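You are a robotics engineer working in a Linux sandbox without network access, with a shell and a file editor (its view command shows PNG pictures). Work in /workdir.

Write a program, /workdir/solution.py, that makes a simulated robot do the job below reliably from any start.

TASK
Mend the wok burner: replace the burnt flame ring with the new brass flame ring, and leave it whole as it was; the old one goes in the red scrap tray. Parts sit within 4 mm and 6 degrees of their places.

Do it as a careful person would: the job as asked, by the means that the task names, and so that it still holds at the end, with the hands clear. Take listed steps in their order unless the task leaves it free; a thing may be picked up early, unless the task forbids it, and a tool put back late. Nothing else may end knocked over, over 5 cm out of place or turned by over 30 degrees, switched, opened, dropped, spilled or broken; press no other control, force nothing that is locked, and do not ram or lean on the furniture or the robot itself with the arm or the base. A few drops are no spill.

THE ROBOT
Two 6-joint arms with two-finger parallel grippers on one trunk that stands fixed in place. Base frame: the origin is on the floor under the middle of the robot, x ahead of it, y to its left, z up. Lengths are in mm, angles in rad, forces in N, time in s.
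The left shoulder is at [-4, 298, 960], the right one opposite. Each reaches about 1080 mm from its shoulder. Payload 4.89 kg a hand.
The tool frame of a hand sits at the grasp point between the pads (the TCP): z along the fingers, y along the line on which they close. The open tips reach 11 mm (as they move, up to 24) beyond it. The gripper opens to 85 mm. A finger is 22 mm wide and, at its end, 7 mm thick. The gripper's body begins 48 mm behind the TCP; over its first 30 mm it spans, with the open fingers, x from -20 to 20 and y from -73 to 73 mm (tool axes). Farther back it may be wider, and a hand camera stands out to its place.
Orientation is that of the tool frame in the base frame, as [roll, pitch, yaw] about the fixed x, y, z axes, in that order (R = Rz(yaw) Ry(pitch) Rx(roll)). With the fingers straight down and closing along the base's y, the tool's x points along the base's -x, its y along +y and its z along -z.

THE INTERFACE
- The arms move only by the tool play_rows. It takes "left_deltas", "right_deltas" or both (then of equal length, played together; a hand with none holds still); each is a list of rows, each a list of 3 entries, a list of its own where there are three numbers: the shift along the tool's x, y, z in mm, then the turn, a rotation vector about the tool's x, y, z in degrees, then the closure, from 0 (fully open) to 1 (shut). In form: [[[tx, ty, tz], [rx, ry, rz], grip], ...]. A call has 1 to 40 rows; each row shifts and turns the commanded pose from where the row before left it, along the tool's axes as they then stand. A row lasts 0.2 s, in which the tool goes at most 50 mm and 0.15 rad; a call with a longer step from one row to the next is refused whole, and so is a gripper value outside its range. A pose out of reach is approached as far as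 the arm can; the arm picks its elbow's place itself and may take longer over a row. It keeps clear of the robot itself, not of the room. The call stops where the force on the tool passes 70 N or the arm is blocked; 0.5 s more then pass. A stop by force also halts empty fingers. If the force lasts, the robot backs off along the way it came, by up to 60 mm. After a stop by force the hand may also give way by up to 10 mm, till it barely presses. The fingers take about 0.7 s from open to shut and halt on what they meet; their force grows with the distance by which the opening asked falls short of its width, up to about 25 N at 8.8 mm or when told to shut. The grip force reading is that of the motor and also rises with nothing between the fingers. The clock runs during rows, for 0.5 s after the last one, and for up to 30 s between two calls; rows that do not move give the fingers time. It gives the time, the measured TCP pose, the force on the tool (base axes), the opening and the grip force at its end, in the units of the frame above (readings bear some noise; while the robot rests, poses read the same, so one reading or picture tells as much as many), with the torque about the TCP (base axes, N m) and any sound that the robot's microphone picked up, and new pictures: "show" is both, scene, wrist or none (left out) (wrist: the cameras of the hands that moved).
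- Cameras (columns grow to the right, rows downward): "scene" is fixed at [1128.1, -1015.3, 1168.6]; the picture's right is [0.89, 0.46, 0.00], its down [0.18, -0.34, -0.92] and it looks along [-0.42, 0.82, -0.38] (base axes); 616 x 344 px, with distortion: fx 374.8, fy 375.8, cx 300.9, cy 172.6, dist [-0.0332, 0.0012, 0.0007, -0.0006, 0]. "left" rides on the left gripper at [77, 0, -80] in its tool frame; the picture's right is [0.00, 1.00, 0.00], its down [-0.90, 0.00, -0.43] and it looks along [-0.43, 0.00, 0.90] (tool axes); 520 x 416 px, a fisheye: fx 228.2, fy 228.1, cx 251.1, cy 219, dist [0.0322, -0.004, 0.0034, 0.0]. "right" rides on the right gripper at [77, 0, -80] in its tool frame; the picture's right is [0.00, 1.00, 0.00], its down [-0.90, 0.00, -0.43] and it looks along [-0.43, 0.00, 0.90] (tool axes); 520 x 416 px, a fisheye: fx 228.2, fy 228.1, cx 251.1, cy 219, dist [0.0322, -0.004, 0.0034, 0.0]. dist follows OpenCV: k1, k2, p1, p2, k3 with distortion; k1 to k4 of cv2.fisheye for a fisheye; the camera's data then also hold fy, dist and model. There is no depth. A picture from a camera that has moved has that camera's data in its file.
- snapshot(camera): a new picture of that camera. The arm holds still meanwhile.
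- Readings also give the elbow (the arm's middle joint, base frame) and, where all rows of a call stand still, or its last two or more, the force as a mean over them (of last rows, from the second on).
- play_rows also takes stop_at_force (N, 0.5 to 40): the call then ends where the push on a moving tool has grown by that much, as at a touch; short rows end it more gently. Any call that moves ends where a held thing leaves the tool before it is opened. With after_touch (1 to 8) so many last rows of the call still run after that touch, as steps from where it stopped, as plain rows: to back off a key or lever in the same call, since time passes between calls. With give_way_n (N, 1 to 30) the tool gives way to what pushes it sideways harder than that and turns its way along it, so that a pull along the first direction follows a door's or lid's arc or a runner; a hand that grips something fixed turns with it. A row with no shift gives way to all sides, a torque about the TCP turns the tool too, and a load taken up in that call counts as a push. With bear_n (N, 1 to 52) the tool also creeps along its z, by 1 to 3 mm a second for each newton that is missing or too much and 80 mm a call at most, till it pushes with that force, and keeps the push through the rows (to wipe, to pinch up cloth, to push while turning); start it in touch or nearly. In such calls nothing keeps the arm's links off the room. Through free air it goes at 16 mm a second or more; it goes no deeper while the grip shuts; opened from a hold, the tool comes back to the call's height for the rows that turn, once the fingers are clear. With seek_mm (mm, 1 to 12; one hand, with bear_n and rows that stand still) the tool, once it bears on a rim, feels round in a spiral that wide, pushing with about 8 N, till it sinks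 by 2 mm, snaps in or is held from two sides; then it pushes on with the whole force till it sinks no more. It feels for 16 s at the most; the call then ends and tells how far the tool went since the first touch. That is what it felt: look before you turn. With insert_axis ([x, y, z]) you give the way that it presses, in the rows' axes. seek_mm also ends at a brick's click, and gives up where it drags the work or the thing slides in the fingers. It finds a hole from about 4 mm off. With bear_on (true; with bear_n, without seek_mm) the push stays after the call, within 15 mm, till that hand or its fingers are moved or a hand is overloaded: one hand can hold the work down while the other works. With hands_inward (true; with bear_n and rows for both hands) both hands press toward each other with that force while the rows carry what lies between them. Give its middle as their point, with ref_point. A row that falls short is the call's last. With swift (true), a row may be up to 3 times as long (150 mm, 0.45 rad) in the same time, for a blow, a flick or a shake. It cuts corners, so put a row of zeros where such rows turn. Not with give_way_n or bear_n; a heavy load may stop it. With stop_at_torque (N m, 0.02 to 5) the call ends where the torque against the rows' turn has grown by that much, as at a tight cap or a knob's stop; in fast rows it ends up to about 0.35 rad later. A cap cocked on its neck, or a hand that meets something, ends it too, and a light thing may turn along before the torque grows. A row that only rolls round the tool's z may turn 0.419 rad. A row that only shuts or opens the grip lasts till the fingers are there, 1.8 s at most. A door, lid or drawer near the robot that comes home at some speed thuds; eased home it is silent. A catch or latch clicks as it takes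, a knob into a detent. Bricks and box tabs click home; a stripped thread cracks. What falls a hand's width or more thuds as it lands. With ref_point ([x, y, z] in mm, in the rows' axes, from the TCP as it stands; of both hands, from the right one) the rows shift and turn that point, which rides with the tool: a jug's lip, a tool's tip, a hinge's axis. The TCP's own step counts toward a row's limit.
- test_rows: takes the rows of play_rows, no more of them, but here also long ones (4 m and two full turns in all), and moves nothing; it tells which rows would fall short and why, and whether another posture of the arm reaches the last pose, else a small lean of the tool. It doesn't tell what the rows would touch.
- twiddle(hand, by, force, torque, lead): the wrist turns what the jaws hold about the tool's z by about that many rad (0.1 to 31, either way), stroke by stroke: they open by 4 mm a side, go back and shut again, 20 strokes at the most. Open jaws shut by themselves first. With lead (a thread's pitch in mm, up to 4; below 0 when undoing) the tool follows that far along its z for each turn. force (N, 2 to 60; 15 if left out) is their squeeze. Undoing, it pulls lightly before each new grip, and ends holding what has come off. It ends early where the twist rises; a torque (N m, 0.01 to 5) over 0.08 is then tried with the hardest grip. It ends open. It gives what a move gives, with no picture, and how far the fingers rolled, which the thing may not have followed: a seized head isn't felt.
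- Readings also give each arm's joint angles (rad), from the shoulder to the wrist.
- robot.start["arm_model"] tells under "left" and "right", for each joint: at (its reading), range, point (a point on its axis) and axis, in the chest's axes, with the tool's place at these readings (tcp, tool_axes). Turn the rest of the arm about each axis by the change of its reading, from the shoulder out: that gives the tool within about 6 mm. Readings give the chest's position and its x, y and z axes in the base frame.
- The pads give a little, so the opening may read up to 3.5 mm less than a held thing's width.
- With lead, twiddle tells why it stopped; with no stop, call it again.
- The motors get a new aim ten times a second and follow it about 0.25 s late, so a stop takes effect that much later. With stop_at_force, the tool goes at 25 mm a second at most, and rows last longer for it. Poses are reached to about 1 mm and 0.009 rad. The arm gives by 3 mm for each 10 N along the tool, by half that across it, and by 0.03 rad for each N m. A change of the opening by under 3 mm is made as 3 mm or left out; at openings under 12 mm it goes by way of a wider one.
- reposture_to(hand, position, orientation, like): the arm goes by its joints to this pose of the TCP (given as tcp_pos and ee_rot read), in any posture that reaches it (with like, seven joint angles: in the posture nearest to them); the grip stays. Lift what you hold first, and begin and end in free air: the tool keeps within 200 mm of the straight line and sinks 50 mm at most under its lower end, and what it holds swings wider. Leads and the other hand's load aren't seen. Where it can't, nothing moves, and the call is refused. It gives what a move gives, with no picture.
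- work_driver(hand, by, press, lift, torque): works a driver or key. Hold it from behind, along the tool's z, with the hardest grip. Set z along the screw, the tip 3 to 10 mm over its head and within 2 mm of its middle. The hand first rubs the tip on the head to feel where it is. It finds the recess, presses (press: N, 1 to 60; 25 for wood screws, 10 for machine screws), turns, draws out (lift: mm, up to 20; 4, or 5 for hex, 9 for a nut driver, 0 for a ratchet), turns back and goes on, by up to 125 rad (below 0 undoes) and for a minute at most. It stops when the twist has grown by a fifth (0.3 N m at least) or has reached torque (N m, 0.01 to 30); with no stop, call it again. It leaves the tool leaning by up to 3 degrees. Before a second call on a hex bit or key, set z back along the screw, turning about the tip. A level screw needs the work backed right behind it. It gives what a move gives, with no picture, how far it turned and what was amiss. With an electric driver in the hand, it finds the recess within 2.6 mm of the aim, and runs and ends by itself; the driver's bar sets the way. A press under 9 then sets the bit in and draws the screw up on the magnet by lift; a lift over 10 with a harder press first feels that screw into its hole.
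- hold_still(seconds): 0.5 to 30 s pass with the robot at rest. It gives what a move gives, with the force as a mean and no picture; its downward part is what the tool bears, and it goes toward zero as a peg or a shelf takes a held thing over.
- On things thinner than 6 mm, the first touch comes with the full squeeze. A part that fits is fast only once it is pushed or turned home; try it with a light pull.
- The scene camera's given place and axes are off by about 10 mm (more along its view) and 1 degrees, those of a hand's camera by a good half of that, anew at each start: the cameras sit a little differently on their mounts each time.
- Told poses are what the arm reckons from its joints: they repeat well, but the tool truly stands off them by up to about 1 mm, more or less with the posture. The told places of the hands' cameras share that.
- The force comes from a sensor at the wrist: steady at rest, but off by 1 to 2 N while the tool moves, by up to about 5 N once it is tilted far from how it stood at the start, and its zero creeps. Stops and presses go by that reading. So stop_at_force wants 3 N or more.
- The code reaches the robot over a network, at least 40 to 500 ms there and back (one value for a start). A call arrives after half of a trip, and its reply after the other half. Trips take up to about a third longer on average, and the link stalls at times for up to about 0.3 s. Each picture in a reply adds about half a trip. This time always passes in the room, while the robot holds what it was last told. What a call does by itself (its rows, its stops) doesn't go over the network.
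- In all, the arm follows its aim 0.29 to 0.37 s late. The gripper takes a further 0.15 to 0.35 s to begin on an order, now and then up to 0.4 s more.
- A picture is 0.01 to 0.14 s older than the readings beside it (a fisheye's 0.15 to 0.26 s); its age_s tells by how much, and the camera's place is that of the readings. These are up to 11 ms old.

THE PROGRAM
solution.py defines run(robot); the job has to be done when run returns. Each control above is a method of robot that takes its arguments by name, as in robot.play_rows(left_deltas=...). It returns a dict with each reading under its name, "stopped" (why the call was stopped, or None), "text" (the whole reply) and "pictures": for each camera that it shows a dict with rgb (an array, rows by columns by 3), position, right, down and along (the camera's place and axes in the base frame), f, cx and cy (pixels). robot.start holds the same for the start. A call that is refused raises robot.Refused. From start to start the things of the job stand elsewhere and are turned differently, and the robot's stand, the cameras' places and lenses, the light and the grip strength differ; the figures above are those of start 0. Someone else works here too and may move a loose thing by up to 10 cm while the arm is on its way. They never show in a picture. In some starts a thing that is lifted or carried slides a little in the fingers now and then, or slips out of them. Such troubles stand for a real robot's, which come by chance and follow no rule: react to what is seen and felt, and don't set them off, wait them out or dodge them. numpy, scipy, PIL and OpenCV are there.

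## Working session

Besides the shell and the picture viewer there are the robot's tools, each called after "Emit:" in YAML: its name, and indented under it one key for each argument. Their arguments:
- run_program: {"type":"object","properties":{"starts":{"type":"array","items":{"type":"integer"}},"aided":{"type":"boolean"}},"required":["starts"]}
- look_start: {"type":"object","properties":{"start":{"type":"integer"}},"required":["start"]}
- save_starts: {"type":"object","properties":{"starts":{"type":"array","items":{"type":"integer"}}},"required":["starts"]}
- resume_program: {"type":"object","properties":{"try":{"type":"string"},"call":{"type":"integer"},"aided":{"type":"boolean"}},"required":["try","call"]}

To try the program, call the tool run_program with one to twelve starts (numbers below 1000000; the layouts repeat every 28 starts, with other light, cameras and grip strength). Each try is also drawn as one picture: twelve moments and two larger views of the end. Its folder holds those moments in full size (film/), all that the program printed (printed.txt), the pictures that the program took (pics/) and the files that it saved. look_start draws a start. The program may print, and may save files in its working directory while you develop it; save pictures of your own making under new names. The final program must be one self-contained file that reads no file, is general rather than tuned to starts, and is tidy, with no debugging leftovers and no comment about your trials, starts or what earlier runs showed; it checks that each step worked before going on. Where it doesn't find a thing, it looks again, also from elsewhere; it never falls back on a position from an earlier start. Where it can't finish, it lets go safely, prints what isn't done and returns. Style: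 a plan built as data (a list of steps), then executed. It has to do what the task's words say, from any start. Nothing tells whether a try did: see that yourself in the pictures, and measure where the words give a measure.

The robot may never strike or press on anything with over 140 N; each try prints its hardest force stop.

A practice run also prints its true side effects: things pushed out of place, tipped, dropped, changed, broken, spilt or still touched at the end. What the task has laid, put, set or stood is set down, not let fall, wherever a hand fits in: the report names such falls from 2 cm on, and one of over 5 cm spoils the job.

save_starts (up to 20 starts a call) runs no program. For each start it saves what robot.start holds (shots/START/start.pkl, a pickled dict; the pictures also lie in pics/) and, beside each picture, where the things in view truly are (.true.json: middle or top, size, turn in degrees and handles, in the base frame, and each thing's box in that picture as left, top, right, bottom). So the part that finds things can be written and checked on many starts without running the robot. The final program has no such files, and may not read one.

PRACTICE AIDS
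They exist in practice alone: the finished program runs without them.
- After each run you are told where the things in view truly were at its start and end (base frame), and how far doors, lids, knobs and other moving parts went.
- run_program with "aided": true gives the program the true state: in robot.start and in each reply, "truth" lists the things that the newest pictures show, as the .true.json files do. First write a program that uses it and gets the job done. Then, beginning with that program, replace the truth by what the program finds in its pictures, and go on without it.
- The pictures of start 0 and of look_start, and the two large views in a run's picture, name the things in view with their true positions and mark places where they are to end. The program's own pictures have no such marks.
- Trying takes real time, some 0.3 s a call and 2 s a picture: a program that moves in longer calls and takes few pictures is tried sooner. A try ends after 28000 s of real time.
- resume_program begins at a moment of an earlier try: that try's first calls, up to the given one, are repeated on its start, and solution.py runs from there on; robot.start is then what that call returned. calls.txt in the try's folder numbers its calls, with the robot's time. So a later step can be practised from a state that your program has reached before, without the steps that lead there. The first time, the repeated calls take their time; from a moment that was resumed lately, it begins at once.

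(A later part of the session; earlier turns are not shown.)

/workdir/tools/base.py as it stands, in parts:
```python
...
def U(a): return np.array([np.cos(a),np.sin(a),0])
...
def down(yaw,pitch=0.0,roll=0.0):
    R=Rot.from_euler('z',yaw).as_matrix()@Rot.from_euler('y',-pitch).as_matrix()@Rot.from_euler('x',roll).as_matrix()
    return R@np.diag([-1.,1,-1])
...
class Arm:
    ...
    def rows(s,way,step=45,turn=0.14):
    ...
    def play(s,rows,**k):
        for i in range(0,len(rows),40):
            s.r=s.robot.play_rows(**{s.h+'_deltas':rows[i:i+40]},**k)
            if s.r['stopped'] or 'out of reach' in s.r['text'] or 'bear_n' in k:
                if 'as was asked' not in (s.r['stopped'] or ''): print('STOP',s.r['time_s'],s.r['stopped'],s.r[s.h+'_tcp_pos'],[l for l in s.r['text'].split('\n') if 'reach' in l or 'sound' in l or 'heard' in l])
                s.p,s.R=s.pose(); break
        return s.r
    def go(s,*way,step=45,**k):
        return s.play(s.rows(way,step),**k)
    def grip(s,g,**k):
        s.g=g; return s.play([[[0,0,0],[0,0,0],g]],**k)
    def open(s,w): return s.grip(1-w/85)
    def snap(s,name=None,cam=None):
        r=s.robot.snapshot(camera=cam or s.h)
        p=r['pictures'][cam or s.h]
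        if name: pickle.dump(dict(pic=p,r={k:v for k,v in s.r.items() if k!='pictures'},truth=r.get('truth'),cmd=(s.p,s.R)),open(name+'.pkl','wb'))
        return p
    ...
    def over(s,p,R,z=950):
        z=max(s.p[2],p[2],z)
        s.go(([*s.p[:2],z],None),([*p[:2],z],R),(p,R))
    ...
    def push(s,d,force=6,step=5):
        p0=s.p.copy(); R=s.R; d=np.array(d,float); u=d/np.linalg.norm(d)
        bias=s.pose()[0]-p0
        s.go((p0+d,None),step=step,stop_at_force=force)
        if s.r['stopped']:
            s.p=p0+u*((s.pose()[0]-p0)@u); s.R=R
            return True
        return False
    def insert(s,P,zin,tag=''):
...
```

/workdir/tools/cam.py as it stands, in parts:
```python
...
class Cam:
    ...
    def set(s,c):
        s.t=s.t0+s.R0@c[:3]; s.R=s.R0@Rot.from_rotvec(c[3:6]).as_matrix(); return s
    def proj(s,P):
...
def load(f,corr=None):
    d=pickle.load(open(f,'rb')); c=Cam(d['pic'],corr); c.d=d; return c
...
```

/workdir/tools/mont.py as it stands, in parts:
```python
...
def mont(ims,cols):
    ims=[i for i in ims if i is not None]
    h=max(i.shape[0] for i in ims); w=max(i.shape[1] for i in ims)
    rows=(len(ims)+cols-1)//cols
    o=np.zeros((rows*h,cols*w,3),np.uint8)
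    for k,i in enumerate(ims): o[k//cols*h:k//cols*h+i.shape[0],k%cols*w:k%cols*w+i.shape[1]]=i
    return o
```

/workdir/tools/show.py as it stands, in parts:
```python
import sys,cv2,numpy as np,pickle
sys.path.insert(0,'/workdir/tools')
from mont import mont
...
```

View /workdir/tmp/b.png

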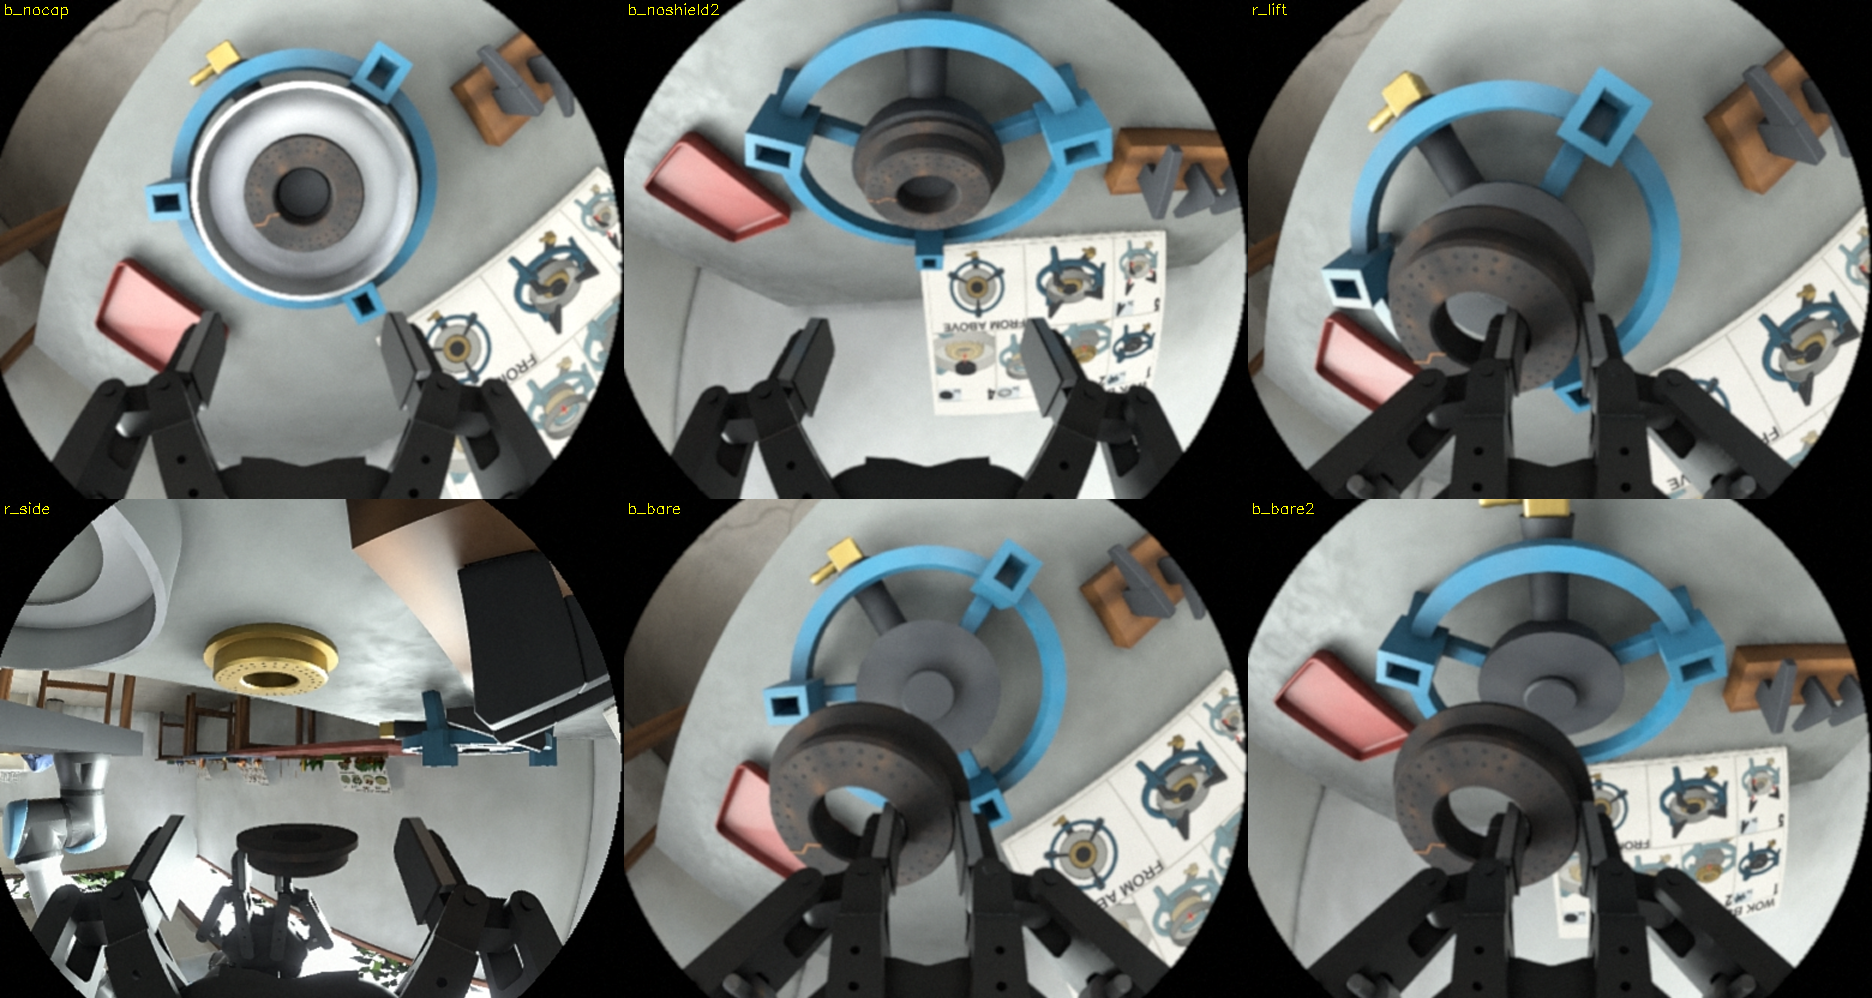

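```bash
cd /workdir; cat > tools/geo.py <<'E'
import sys; sys.path.insert(0,'/workdir/tools')
from cam import *; from mont import mont
from scipy.ndimage import map_coordinates
from scipy.optimize import least_squares
def psdf(poly,q):
    a=np.array(poly,float); b=np.roll(a,-1,0); d=np.full(q.shape[:-1],1e9); ins=np.zeros(q.shape[:-1],bool)
    x,y=q[...,0],q[...,1]
    for (x0,y0),(x1,y1) in zip(a,b):
        ex,ey=x1-x0,y1-y0; t=np.clip(((x-x0)*ex+(y-y0)*ey)/(ex*ex+ey*ey+1e-12),0,1)
        d=np.minimum(d,np.hypot(x-x0-t*ex,y-y0-t*ey))
        if y0!=y1: ins^=((y0>y)!=(y1>y))&(x<x0+(y-y0)*ex/ey)
    return np.where(ins,-d,d)
def Rz(a): return Rot.from_euler('z',a,degrees=True).as_matrix()
class Lathe:
    def __init__(s,prof,o,R=np.eye(3),skip=()): s.prof=prof; s.o=np.array(o,float); s.R=R; s.skip=skip
    def edges(s):
        a=np.linspace(0,2*np.pi,72,endpoint=False); P=[];T=[]
        for i,(r,z) in enumerate(s.prof):
            if r<1 or i in s.skip: continue
            P.append(np.c_[r*np.cos(a),r*np.sin(a),z+0*a]); T.append(np.c_[-np.sin(a),np.cos(a),0*a])
        if not P: return np.zeros((0,3)),np.zeros((0,3))
        return np.vstack(P)@s.R.T+s.o,np.vstack(T)@s.R.T
    def sdf(s,P):
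        q=(P-s.o)@s.R; return psdf([(r if r>0 else -20,z) for r,z in s.prof],np.stack([np.hypot(q[...,0],q[...,1]),q[...,2]],-1))
class Prism:
    def __init__(s,poly,h,o,R,hole=None,skip=False): s.poly=poly; s.h=h; s.o=np.array(o,float); s.R=R; s.hole=hole; s.skip=skip
    def edges(s):
        if s.skip: return np.zeros((0,3)),np.zeros((0,3))
        a=np.array(s.poly,float); b=np.roll(a,-1,0); L=[]
        for p,q in zip(a,b):
            for y in (-s.h,s.h): L.append(([p[0],y,p[1]],[q[0],y,q[1]]))
            L.append(([p[0],-s.h,p[1]],[p[0],s.h,p[1]]))
        L=np.array(L); t=np.linspace(.15,.85,6)[None,:,None]
        P=(L[:,:1]*(1-t)+L[:,1:]*t).reshape(-1,3); T=np.repeat(L[:,1]-L[:,0],6,0); T/=np.linalg.norm(T,axis=1)[:,None]
        return P@s.R.T+s.o,T@s.R.T
    def sdf(s,P):
        if s.hole: return np.full(P.shape[:-1],99.)
        q=(P-s.o)@s.R; return np.maximum(psdf(s.poly,q[...,[0,2]]),abs(q[...,1])-s.h)
def box(x0,x1,z0,z1): return [(x0,z0),(x1,z0),(x1,z1),(x0,z1)]
def alledges(S):
    E=[s.edges() for s in S]; return np.vstack([e[0] for e in E]),np.vstack([e[1] for e in E])
def visible(S,P,c):
    d=c.t-P; d/=np.linalg.norm(d,axis=1)[:,None]
    t=np.r_[np.arange(1.2,12,1.2),np.arange(12,110,3.5)]
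    Q=P[:,None]+d[:,None]*t[None,:,None]; v=np.ones(len(P),bool)
    for s in S:
        i=np.flatnonzero(v); v[i]=s.sdf(Q[i]).min(1)>-0.25
    uv=c.proj(P); 
    v&=(uv[:,1]>5)&(uv[:,1]<np.where(abs(uv[:,0]-251)<130,246,285))&(np.hypot(uv[:,0]-251,uv[:,1]-219)<240)
    return v
def search(c,P,T,w):
    uv=c.proj(P); t=c.proj(P+T*.5)-uv; t/=np.linalg.norm(t,axis=1)[:,None]+1e-9; n=np.c_[-t[:,1],t[:,0]]
    s=np.arange(-w-1.5,w+1.6,.5); prof=0
    im=c.rgb.astype(np.float32)
    for k in (-1.5,0,1.5):
        m=(uv[:,None]+n[:,None]*s[None,:,None]+t[:,None]*k).astype(np.float32)
        prof=prof+cv2.remap(im,m[...,0],m[...,1],cv2.INTER_CUBIC)/3
    g=np.linalg.norm(prof[:,2:]-prof[:,:-2],axis=2); s=s[1:-1]
    pk=(g[:,1:-1]>=g[:,2:])&(g[:,1:-1]>g[:,:-2]); sc=np.where(pk,np.minimum(g[:,1:-1],25)*np.exp(-.5*(s[1:-1]/(w*.7))**2),0)
    i=sc.argmax(1)+1; r=np.arange(len(P)); a,b,d=g[r,i-1],g[r,i],g[r,i+1]
    off=s[i]+.5*np.clip(.5*(a-d)/(a-2*b+d-1e-9),-1,1)
    return uv+n*off[:,None],n,np.where(sc.max(1)>3,np.clip(b/20,0,1),0)
def fit(G,free,model,views,ws=(4,3,2,1.5,1.5),prior=3.):
    for w in ws:
        obs=[]
        for c,tag in views:
            c.set(corr(G)); S=model(G,tag); P,T=alledges(S); v=visible(S,P,c)
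            obs.append((v,)+search(c,P[v],T[v],w))
        x0=np.array([G[k] for k in free])
        def res(x):
            g=dict(G); g.update(zip(free,x)); o=[]
            for (c,tag),(v,uv,n,wt) in zip(views,obs):
                c.set(corr(g)); P,_=alledges(model(g,tag)); o.append(((c.proj(P[v])-uv)*n).sum(1)*wt)
            return np.concatenate(o+[(x-x0)/prior])
        r=least_squares(res,x0,loss='cauchy',f_scale=w/4,max_nfev=6,x_scale=1.0)
        G.update(zip(free,r.x)); print(w,'median',np.median(abs(r.fun[r.fun!=0])).round(3),flush=True)
    return G
def corr(G): return np.array([G['cx'],G['cy'],G['cz'],G['ra']/200,G['rb']/200,G['rc']/200])
def draw(G,model,c,tag,crop=None,sc=3):
    c.set(corr(G)); S=model(G,tag); P,T=alledges(S); v=visible(S,P,c); uv=c.proj(P[v])
    x0,y0,x1,y1=crop or (0,0,520,300)
    im=cv2.resize((255*(c.rgb[y0:y1,x0:x1,::-1]/255.)**.7).astype(np.uint8),None,fx=sc,fy=sc,interpolation=cv2.INTER_CUBIC)
    for u in uv: cv2.circle(im,tuple(np.round(((u-[x0,y0])+.5)*sc-.5).astype(int)),1,(0,0,255),-1)
    return im
E
cat > tmp/g1.py <<'E'
import sys; sys.path.insert(0,'tools')
from geo import *
import json,os
G=dict(cx=0,cy=0,cz=0,ra=0,rb=0,rc=0,bx=843.7,by=-236.2,ba=30,kx=700,ky=7.2,ka=45,nx=568,ny=-92,
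 fr0=100,fr1=114,fz0=48,fz1=62,p0=86.5,p1=127,pw=15,pz=50,s0=95.3,s1=116.7,sw=6.7,dr=52,dz0=45,spr=19,spz=70,
 rb_=42,rh=20,rf=6,shh=44,shi=73,shf=3,capz=94,tip=48.5,tipz0=103,tipz1=113,inner=91,topx=117,topz=131,kz=27,ksl=65,kw=6.75,kl=10.75,lg0=112,lg1=130,lg2=104,lg3=122,lw=8,vx0=127,vx1=149,vz0=20,vz1=42,vw=11)
if os.path.exists('tmp/G.json'): G.update(json.load(open('tmp/G.json')))
def ring(g,o): return Lathe([(g['rh'],0),(51,0),(51,g['rf']),(g['rb_'],g['rf']),(g['rb_'],22),(g['rh'],22)],o)
def model(g,tag):
    B=np.array([g['bx'],g['by'],740]); S=[]
    if 'F' in tag:
        S.append(Lathe(box(g['fr0'],g['fr1'],g['fz0'],g['fz1']),B))
        S.append(Lathe([(0,g['dz0']),(g['dr'],g['dz0']),(g['dr'],60),(g['spr'],60),(g['spr'],g['spz']),(0,g['spz'])],B,skip=(1,)))
        S.append(Prism(box(-g['vx1'],-g['vx0'],g['vz0'],g['vz1']),g['vw'],B,Rz(g['ba'])))
        for k in range(3):
            R=Rz(g['ba']+120*k)
            S.append(Prism(box(g['p0'],g['p1'],g['pz'],85),g['pw'],B,R))
            S.append(Prism(box(g['s0'],g['s1'],65,85),g['sw'],B,R,hole=True))
            S.append(Prism([(g['lg0'],0),(g['lg1'],0),(g['lg3'],g['pz']),(g['lg2'],g['pz'])],g['lw'],B,R))
            if 'S' in tag: S.append(Prism([(g['inner'],85),(121.3,85),(121.3,g['topz']),(g['topx'],135),(g['tip'],g['tipz1']),(g['tip'],g['tipz0']),(g['inner'],g['tipz0'])],6,B,R))
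    if 'R' in tag: S.append(ring(g,B+[0,0,60]))
    if 'W' in tag: S.append(Lathe([(g['shh'],0),(77,0),(77,30),(g['shi'],30),(g['shi'],g['shf']),(g['shh'],g['shf'])],B+[0,0,66],skip=(4,)))
    if 'C' in tag: S.append(Lathe([(0,82),(26,82),(26,g['capz']),(0,99)],B))
    if 'N' in tag: S.append(ring(g,[g['nx'],g['ny'],740]))
    if 'K' in tag:
        K=np.array([g['kx'],g['ky'],740]); R=Rz(g['ka'])
        S.append(Prism(box(-37.5,37.5,0,g['kz']),95,K,R))
        for k in (-1,0,1): S.append(Prism(box(-g['kl'],g['kl'],5,g['kz']),g['kw'],K+R[:,1]*k*g['ksl'],R,hole=True))
    return S
V=[(load('runs/004_start0/%s.pkl'%n),t) for n,t in [('top1','FSRWCK'),('top2','FSRWC'),('top3','FSRWC'),('top4','FSRWC'),('top5','FSRWC'),('ring1','N'),('ring2','NK'),('block','K')]]
V+=[(load('runs/005_start0/blk1.pkl'),'KN')]
V+=[(load('runs/007_start0/%s.pkl'%n),t) for n,t in [('b_nosup','FRWC'),('b_nosup2','FRWC')]]
V+=[(load('runs/008_start0/%s.pkl'%n),t) for n,t in [('b_noshield','FR')]]
V+=[(load('runs/009_start0/%s.pkl'%n),t) for n,t in [('b_noshield','FR'),('b_noshield2','FR'),('b_nocap','FRW')]]
if __name__=='__main__':
    fit(G,list(G),model,V,ws=eval(sys.argv[1]))
    json.dump(G,open('tmp/G.json','w')); print({k:round(float(v),1) for k,v in G.items()})
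    cv2.imwrite('tmp/a.png',mont([draw(G,model,*V[i],crop=(80,0,440,280),sc=2.6) for i in (2,3,6,13)],2))
E
time python3 tmp/g1.py "(5,4,3,2,1.5)"
```

```text
5 median 0.657
4 median 0.452
3 median 0.368
2 median 0.335
1.5 median 0.314
{'cx': -0.9, 'cy': -2.4, 'cz': 3.0, 'ra': -1.6, 'rb': 0.1, 'rc': -0.1, 'bx': 844.0, 'by': -236.7, 'ba': 29.9, 'kx': 700.4, 'ky': 6.5, 'ka': 45.3, 'nx': 568.3, 'ny': -93.3, 'fr0': 95.3, 'fr1': 109.5, 'fz0': 47.6, 'fz1': 62.1, 'p0': 84.7, 'p1': 120.5, 'pw': 13.9, 'pz': 46.3, 's0': 91.7, 's1': 113.7, 'sw': 6.9, 'dr': 55.1, 'dz0': 45.0, 'spr': 18.2, 'spz': 67.4, 'rb_': 42.6, 'rh': 20.7, 'rf': 6.4, 'shh': 44.3, 'shi': 72.6, 'shf': 3.6, 'capz': 94.6, 'tip': 47.6, 'tipz0': 101.6, 'tipz1': 110.0, 'inner': 88.9, 'topx': 114.2, 'topz': 127.0, 'kz': 25.5, 'ksl': 64.8, 'kw': 6.5, 'kl': 10.6, 'lg0': 112.6, 'lg1': 126.3, 'lg2': 93.3, 'lg3': 116.6, 'lw': 7.1, 'vx0': 114.3, 'vx1': 123.2, 'vz0': 21.1, 'vz1': 47.8, 'vw': 10.3}
real	0m22.227s
user	0m25.311s
sys	0m0.268s
```

View /workdir/tmp/a.png

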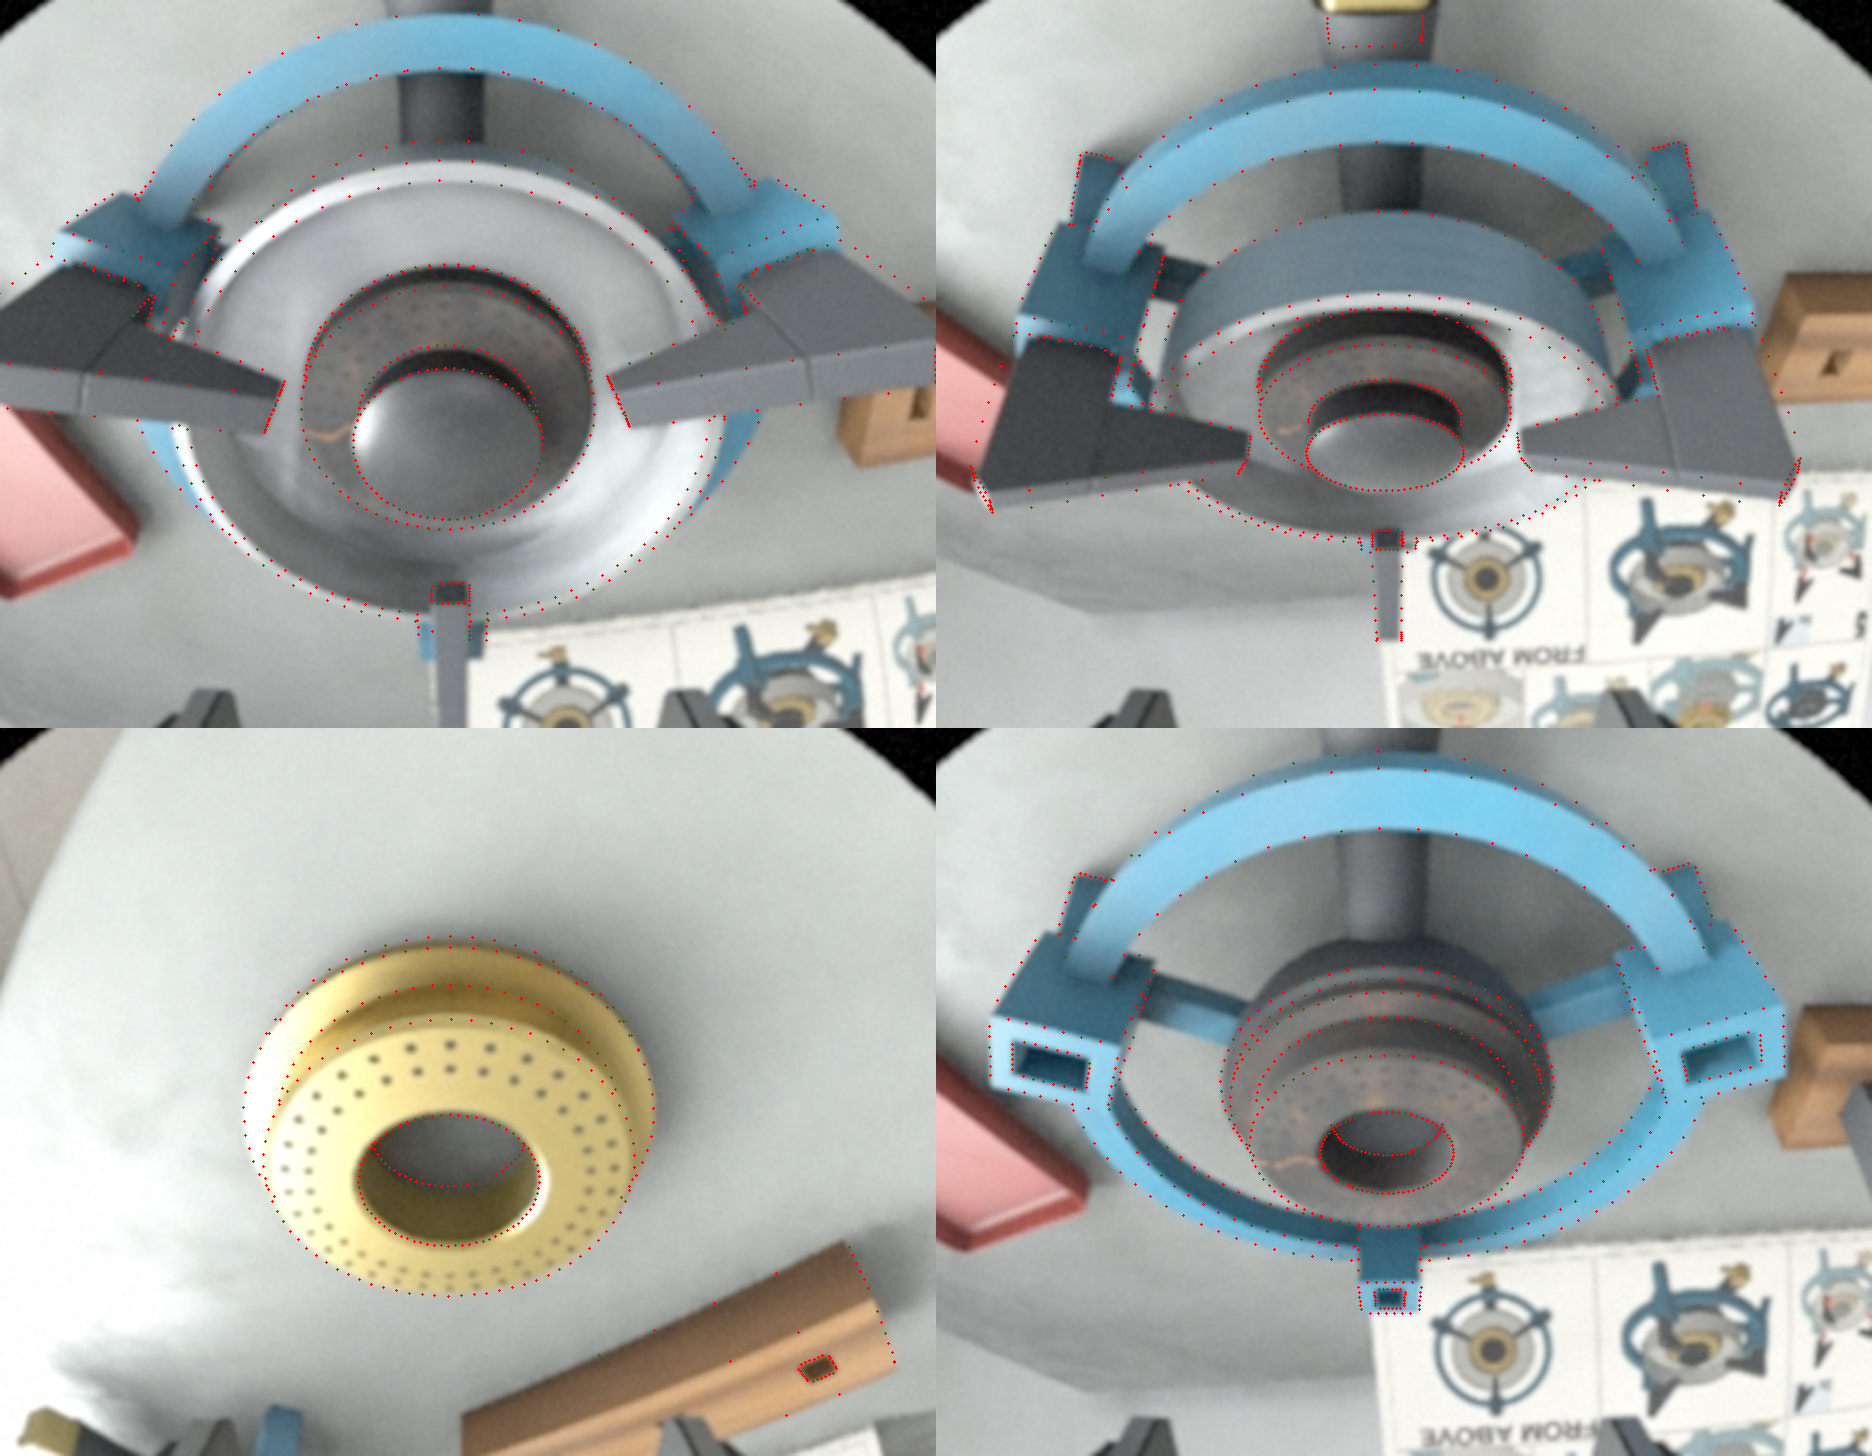

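```bash
cd /workdir; cat >> tools/base.py <<'E'
def reach(h,p,R):
    s=1 if h=='right' else -1
    W=p-242*R[:,2]-[60,-420*s,960]; pan=np.arctan2(W[1],W[0])-s*np.arcsin(134/np.hypot(W[0],W[1]))
    lat=U(pan+np.pi/2); a=np.cross(R[:,2],lat); a/=np.linalg.norm(a)
    P=W-100*a
    return np.hypot(P@U(pan),P[2]), np.arctan2(a@R[:,1],-a@R[:,0])
def survey(A,name,target,specs,zmin=900):
    for i,(dist,yaw,pitch,off) in enumerate(specs):
        R=down(yaw,pitch)
        along=R@np.array([-0.43,0,0.90]); dn=R@np.array([-0.9,0,-0.43])
        d=along*np.cos(0.3)-dn*np.sin(0.3)+R[:,1]*off
        p=np.array(target)-d*dist-R@np.array([77,0,-80.])
        r,q=reach(A.h,p,R)
        if r>805 or abs(q)>2.9 or p[2]<zmin: print('skip',name,i,r,q,p); continue
        h0=np.arctan2(-A.R[1,0],-A.R[0,0]); mid=down((h0+yaw)/2,pitch/2)
        z=max(p[2],A.p[2],930)
        A.play(A.rows([([*A.p[:2],z],None),([*(p+A.p)[:2]/2,z],mid),([*p[:2],z],R),(p,R)])+[[[0,0,0],[0,0,0],A.g]]*3)
        A.snap('%s_%d'%(name,i))
SP=[(300,0,0,0),(200,0,0,0),(230,0.8,0.3,0.2),(260,1.6,0,-0.2),(220,2.4,0,0),(230,1.6,0.5,0),(260,0.5,0.7,0),(220,-0.6,0.5,-0.2),(240,-1.5,0.1,0.2),(230,-2.4,0.0,0),(230,-2.0,-0.4,0),(340,-0.5,0.3,0)]
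E
cat tools/base.py > solution.py; cat >> solution.py <<'E'
def run(robot):
    A=Arm(robot,'right'); L=Arm(robot,'left')
    L.go(([400,450,1110],None))
    B=np.array([843.7,-236.2,0.]); K=np.array([700,7.3,0.])
    def KF(x,y,z=0): return K+U(-np.pi/4)*x+U(np.pi/4)*y+Z*z
    survey(A,'FSRWC',B+Z*810,SP)
    survey(A,'KN',KF(-10,-70,760),SP,830)
    for k,(deg,hd,pit,slot) in enumerate([(-90,90,0,-65),(150,-30,0,0),(30,30,0.4,65)]):
        a=np.radians(deg); R=down(np.radians(hd),pit); P=B+U(a)*106
        A.g=0.55
        A.over(P+Z*920,R); 
        A.go((P+Z*858,R),step=20)
        A.grip(1.0)
        A.go((P+Z*890,R),step=8)
        S=KF(slot,0); R=down(np.pi/4,pit)
        A.over(S+Z*830,R); A.snap(f's{k}_slot')
        if not A.insert(S+Z*800,20): return
        A.open(35)
        A.go((S+Z*880,R),step=20)
    A.g=0.15
    A.over(B+Z*900,down(0)); A.go((B+Z*843,None),step=10)
    A.grip(1)
    A.go((B+Z*900,None),step=10)
    A.over(KF(-200,60,790),down(0.3)); A.push(-Z*30); A.open(72); A.go((A.p+Z*60,None))
    A.open(30)
    R=down(0)
    P=B+np.array([0,75,0])
    A.over(P+Z*880,R); A.push(-Z*40)
    A.grip(1)
    A.go((P+Z*880,None),step=6)
    A.over(KF(-200,-120,810)+U(0.785+np.pi/2)*75,down(0.785)); A.push(-Z*45);  A.open(30); A.go((A.p+Z*60,None))
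    A.open(85)
    survey(A,'wc',KF(-200,-40,755),SP,830)
    A.open(45)
    P=B+np.array([0,31.5,0])
    A.over(P+Z*870,down(0)); A.push(-Z*39)
    A.grip(1)
    A.go((P+Z*870,None),step=6)
    A.over(KF(-170,190,800),down(0.785)); A.push(-Z*40);  A.open(45); A.go((A.p+Z*60,None)); A.open(85)
    survey(A,'F',B+Z*800,SP,860)
    survey(A,'T',[1030,-440,750],[(300,0,0.5,0),(300,0,0.8,0),(330,0.6,0.7,0),(330,-0.6,0.7,0),(240,0,0.9,0),(400,0,0.5,0)],830)
E
```

```text
(no output)
```

Emit:
run_program:
  starts: [0]
  aided: true

```text
start 0: the program ran to its end; ended at 336 s after 173 calls; force stops 0; side effects: burner burnt was dropped, not set down; picture: runs/010_start0/film.png
truly, at the start (base frame, mm): wok burner frame middle [836.0, -240.0, 782.0], turned -60.0 degrees; wind shield middle [844.0, -236.0, 821.0], turned -60.0 degrees; brass flame ring middle [568.0, -92.0, 751.0], turned 34.0 degrees; burner cap middle [844.0, -236.0, 826.0], turned -60.0 degrees; pan support middle [917.0, -194.0, 840.0], turned 30.0 degrees; pan support middle [771.0, -193.0, 840.0], turned 150.0 degrees; pan support middle [843.0, -321.0, 840.0], turned -90.0 degrees; burnt flame ring middle [844.0, -236.0, 811.0], turned -60.0 degrees; red scrap tray top [1030.0, -440.0, 744.0], turned -41.0 degrees; slotted block middle [700.0, 7.0, 753.0], turned -45.0 degrees
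truly, at the end (base frame, mm): wok burner frame middle [836.0, -240.0, 782.0], turned -60.0 degrees; wind shield middle [476.0, 63.0, 755.0], turned -12.0 degrees; brass flame ring middle [568.0, -92.0, 751.0], turned 34.0 degrees; pan support middle [731.0, -54.0, 782.0], turned 45.0 degrees; pan support middle [714.0, 20.0, 782.0], turned -136.0 degrees; pan support middle [670.0, 68.0, 782.0], turned -136.0 degrees; burnt flame ring middle [756.0, 146.0, 751.0], turned -54.0 degrees; red scrap tray top [1030.0, -440.0, 744.0], turned -41.0 degrees; red scrap tray middle [1030.0, -440.0, 751.0], turned -41.0 degrees
 offset 0 z-left 15.0 [0.0, 0.2, -2.1]
 offset 1.1 z-left -3.0 [0.1, -0.2, -1.7]
 offset 0 z-left 0.5 [0.2, 0.0, -1.9]
 offset 0 z-left 18.3 [-0.7, 0.0, -2.2]
 offset 1.1 z-left -0.1 [-1.1, -0.5, 0.8]
skip wc 9 589.0174443749623 3.0615693173604788 [498.07771187  90.92616347 901.98160169]
STOP 261.3 None [742.4, 159.8, 949.3] ['right hand out of reach, approached as far as the arm can: row 11 (row 11: joint 3 at its end (1 is at the shoulder); short by 17.0 mm and 0.035 rad)']
STOP 266.6 None [741.5, 158.7, 959.1] ['right hand out of reach, approached as far as the arm can: row 2 (row 2: joint 3 at its end (1 is at the shoulder); short by 11.0 mm and 0.0 rad)']
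STOP 269.3 None [739.9, 157.5, 968.1] ['right hand out of reach, approached as far as the arm can: row 1 (row 1: joint 3 at its end (1 is at the shoulder); short by 20.0 mm and 0.0 rad)']
```

```bash
cd /workdir; python3 - <<'E'
s=open('tools/geo.py').read()
s=s.replace("c.set(corr(G)); S=model","setc(c,G); S=model").replace("c.set(corr(g)); P","setc(c,g); P")
s+='''
def setc(c,G):
    if not hasattr(c,'p0'): c.p0=dict(c.p); c.p=dict(c.p)
    c.set(corr(G)); c.p['f']=c.p0['f']+G.get('df',0); c.p['fy']=c.p0['fy']+G.get('df',0)
    c.p['cx']=c.p0['cx']+G.get('du',0); c.p['cy']=c.p0['cy']+G.get('dv',0); c.p['dist']=c.p0['dist']+[G.get('dk',0)/200,0,0,0]
'''
open('tools/geo.py','w').write(s)
E
cat > tmp/g2.py <<'E'
import sys; sys.path.insert(0,'tools')
from geo import *
import json,os,glob
G=dict(cx=0,cy=-1.5,cz=1,ra=-1,rb=0,rc=0,df=0,du=0,dv=0,dk=0,bx=843.7,by=-236.2,ba=30,kx=700,ky=7.2,ka=45,nx=568,ny=-92,wx=476,wy=63,qx=601,qy=191,
 fr0=98,fr1=112,fz0=48,fz1=62,p0=87,p1=124,pw=14,pz=46,pt=85,s0=95.3,s1=116.7,sw=6.7,dr=56,dz0=45,dz1=60,spr=19,spz=68,
 rb_=43,rh=20.7,rf=6,rR=51,rt=22,shR=77,sht=30,shh=45,shi=73.5,shf=3,capz=95,capr=26,tip=48.5,tipz0=103,tipz1=112,inner=91,outer=121,topx=117,topz=131,topt=135,
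 kz=26.5,kX=37.5,kY=95,ksl=65,kw=6.75,kl=10.75,lg0=114,lg1=129,lg2=100,lg3=120,lw=7.5,vx0=130,vx1=154,vz0=25,vz1=49,vw=12,kw2=6,kz0=45,kz1=57)
if os.path.exists('tmp/G2.json'): G.update(json.load(open('tmp/G2.json')))
def ring(g,o): return Lathe([(g['rh'],0),(g['rR'],0),(g['rR'],g['rf']),(g['rb_'],g['rf']),(g['rb_'],g['rt']),(g['rh'],g['rt'])],o,skip=(3,))
def shield(g,o): return Lathe([(g['shh'],0),(g['shR'],0),(g['shR'],g['sht']),(g['shi'],g['sht']),(g['shi'],g['shf']),(g['shh'],g['shf'])],o,skip=(4,))
def cap(g,o): return Lathe([(0,-9),(19,-9),(19,0),(g['capr'],0),(g['capr'],g['capz']-82),(0,17)],o,skip=(1,2))
def model(g,tag):
    B=np.array([g['bx'],g['by'],740]); S=[]
    if 'F' in tag:
        S.append(Lathe(box(g['fr0'],g['fr1'],g['fz0'],g['fz1']),B))
        S.append(Lathe([(0,g['dz0']),(g['dr'],g['dz0']),(g['dr'],g['dz1']),(g['spr'],g['dz1']),(g['spr'],g['spz']),(0,g['spz'])],B))
        S.append(Prism(box(-g['vx1'],-g['vx0'],g['vz0'],g['vz1']),g['vw'],B,Rz(g['ba'])))
        for k in range(3):
            R=Rz(g['ba']+120*k)
            S.append(Prism(box(g['p0'],g['p1'],g['pz'],g['pt']),g['pw'],B,R))
            S.append(Prism(box(50,90,g['kz0'],g['kz1']),g['kw2'],B,R))
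            S.append(Prism(box(g['s0'],g['s1'],65,g['pt']),g['sw'],B,R,hole=True))
            S.append(Prism([(g['lg0'],0),(g['lg1'],0),(g['lg3'],g['pz']),(g['lg2'],g['pz'])],g['lw'],B,R))
            if 'S' in tag: S.append(Prism([(g['inner'],g['pt']),(g['outer'],g['pt']),(g['outer'],g['topz']),(g['topx'],g['topt']),(g['tip'],g['tipz1']),(g['tip'],g['tipz0']),(g['inner'],g['tipz0'])],6,B,R))
    if 'R' in tag: S.append(ring(g,B+[0,0,g['dz1']]))
    if 'W' in tag: S.append(shield(g,B+[0,0,g['dz1']+g['rf']]))
    if 'w' in tag: S.append(shield(g,[g['wx'],g['wy'],740]))
    if 'C' in tag: S.append(cap(g,B+[0,0,g['dz1']+g['rt']]))
    if 'c' in tag: S.append(cap(g,[g['qx'],g['qy'],749]))
    if 'N' in tag: S.append(ring(g,[g['nx'],g['ny'],740]))
    if 'K' in tag:
        K=np.array([g['kx'],g['ky'],740]); R=Rz(g['ka'])
        S.append(Prism(box(-g['kX'],g['kX'],0,g['kz']),g['kY'],K,R))
        for k in (-1,0,1): S.append(Prism(box(-g['kl'],g['kl'],5,g['kz']),g['kw'],K+R[:,1]*k*g['ksl'],R,hole=True))
    return S
V=[(load(f),os.path.basename(f).split('_')[0]) for t in ('FSRWC','KN','wc','F') for f in sorted(glob.glob('runs/010_start0/%s_*.pkl'%t))]
if __name__=='__main__':
    free=[k for k in G if k not in sys.argv[2].split(',')]
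    fit(G,free,model,V,ws=eval(sys.argv[1]))
    json.dump(G,open('tmp/G2.json','w')); print(' '.join('%s=%.1f'%kv for kv in G.items()))
E
time python3 tmp/g2.py "(5,4,3,2,1.5)" df,du,dv,dk;  python3 tmp/g2.py "(2,1.5,1.5)" x
```

```text
5 median 0.324
4 median 0.295
3 median 0.286
2 median 0.273
1.5 median 0.265
cx=0.1 cy=-1.7 cz=0.4 ra=-1.5 rb=-1.0 rc=0.5 df=0.0 du=0.0 dv=0.0 dk=0.0 bx=844.0 by=-236.7 ba=29.6 kx=700.3 ky=6.3 ka=45.0 nx=568.6 ny=-93.2 wx=475.7 wy=62.7 qx=601.8 qy=189.6 fr0=96.7 fr1=111.0 fz0=47.2 fz1=61.9 p0=85.9 p1=122.0 pw=14.0 pz=46.0 pt=85.1 s0=93.1 s1=115.3 sw=6.9 dr=55.9 dz0=48.4 dz1=60.1 spr=18.4 spz=66.7 rb_=43.9 rh=21.8 rf=6.4 rR=52.0 rt=20.2 shR=78.3 sht=29.9 shh=45.0 shi=73.7 shf=3.4 capz=95.1 capr=25.7 tip=48.5 tipz0=102.0 tipz1=110.6 inner=90.8 outer=120.6 topx=116.8 topz=131.5 topt=135.0 kz=27.1 kX=37.5 kY=95.2 ksl=65.1 kw=6.4 kl=10.7 lg0=113.0 lg1=127.3 lg2=98.1 lg3=118.2 lw=8.2 vx0=124.9 vx1=155.2 vz0=28.8 vz1=38.1 vw=11.9 kw2=6.8 kz0=41.6 kz1=51.0
2 median 0.27
1.5 median 0.264
1.5 median 0.263
cx=0.0 cy=-1.6 cz=0.5 ra=-2.1 rb=-1.5 rc=0.4 df=-0.2 du=-0.6 dv=0.7 dk=0.0 bx=844.0 by=-236.7 ba=29.6 kx=700.3 ky=6.3 ka=45.0 nx=568.6 ny=-93.2 wx=475.7 wy=62.7 qx=601.8 qy=189.6 fr0=96.7 fr1=111.0 fz0=47.2 fz1=62.0 p0=85.9 p1=122.0 pw=14.0 pz=45.9 pt=85.1 s0=93.2 s1=115.4 sw=6.9 dr=56.0 dz0=50.7 dz1=60.1 spr=18.4 spz=66.7 rb_=44.0 rh=21.8 rf=6.4 rR=52.0 rt=20.3 shR=78.3 sht=30.0 shh=45.0 shi=73.7 shf=3.4 capz=95.1 capr=25.7 tip=48.5 tipz0=102.0 tipz1=110.6 inner=90.8 outer=120.7 topx=116.8 topz=131.3 topt=135.1 kz=27.1 kX=37.5 kY=95.2 ksl=65.1 kw=6.4 kl=10.7 lg0=113.0 lg1=127.3 lg2=97.4 lg3=118.0 lw=8.2 vx0=123.9 vx1=155.0 vz0=32.0 vz1=38.2 vw=11.9 kw2=7.0 kz0=42.0 kz1=50.7
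real	1m32.243s
user	1m37.058s
sys	0m0.775s
```

```bash
cd /workdir; cat > tmp/g3.py <<'E'
import sys; sys.path.insert(0,'tmp')
from g2 import *
def L(n): return load('runs/010_start0/%s.pkl'%n),n.split('_')[0]
cv2.imwrite('tmp/a.png',mont([draw(G,model,*L(n),crop=(90,20,410,250),sc=3) for n in ('FSRWC_5','F_5','F_7','KN_2')],2))
E
python3 tmp/g3.py; python3 - <<'E'
import json,numpy as np
# unrounded support radius from many starts
r=[]
for s in range(28):
    T={}
    for c in ['scene','left','right']:
        for t in json.load(open(f'/workdir/shots/{s}/pics/000_{c}.true.json'))['things']: T[(t['name'],tuple(t.get('centre',t.get('top'))))]=t
    c=[k[1] for k in T if k[0]=='wind shield'][0]
    r+=[np.hypot(k[1][0]-c[0],k[1][1]-c[1]) for k in T if k[0]=='pan support']
print(np.mean(r)); print([t for t in T.values() if 'tray' in t['name']])
E
```

```text
84.51624308325364
[{'name': 'red scrap tray', 'top': [993.0, -566.0, 744.0], 'size': [140.0, 160.0], 'yaw': -62.0}]
```

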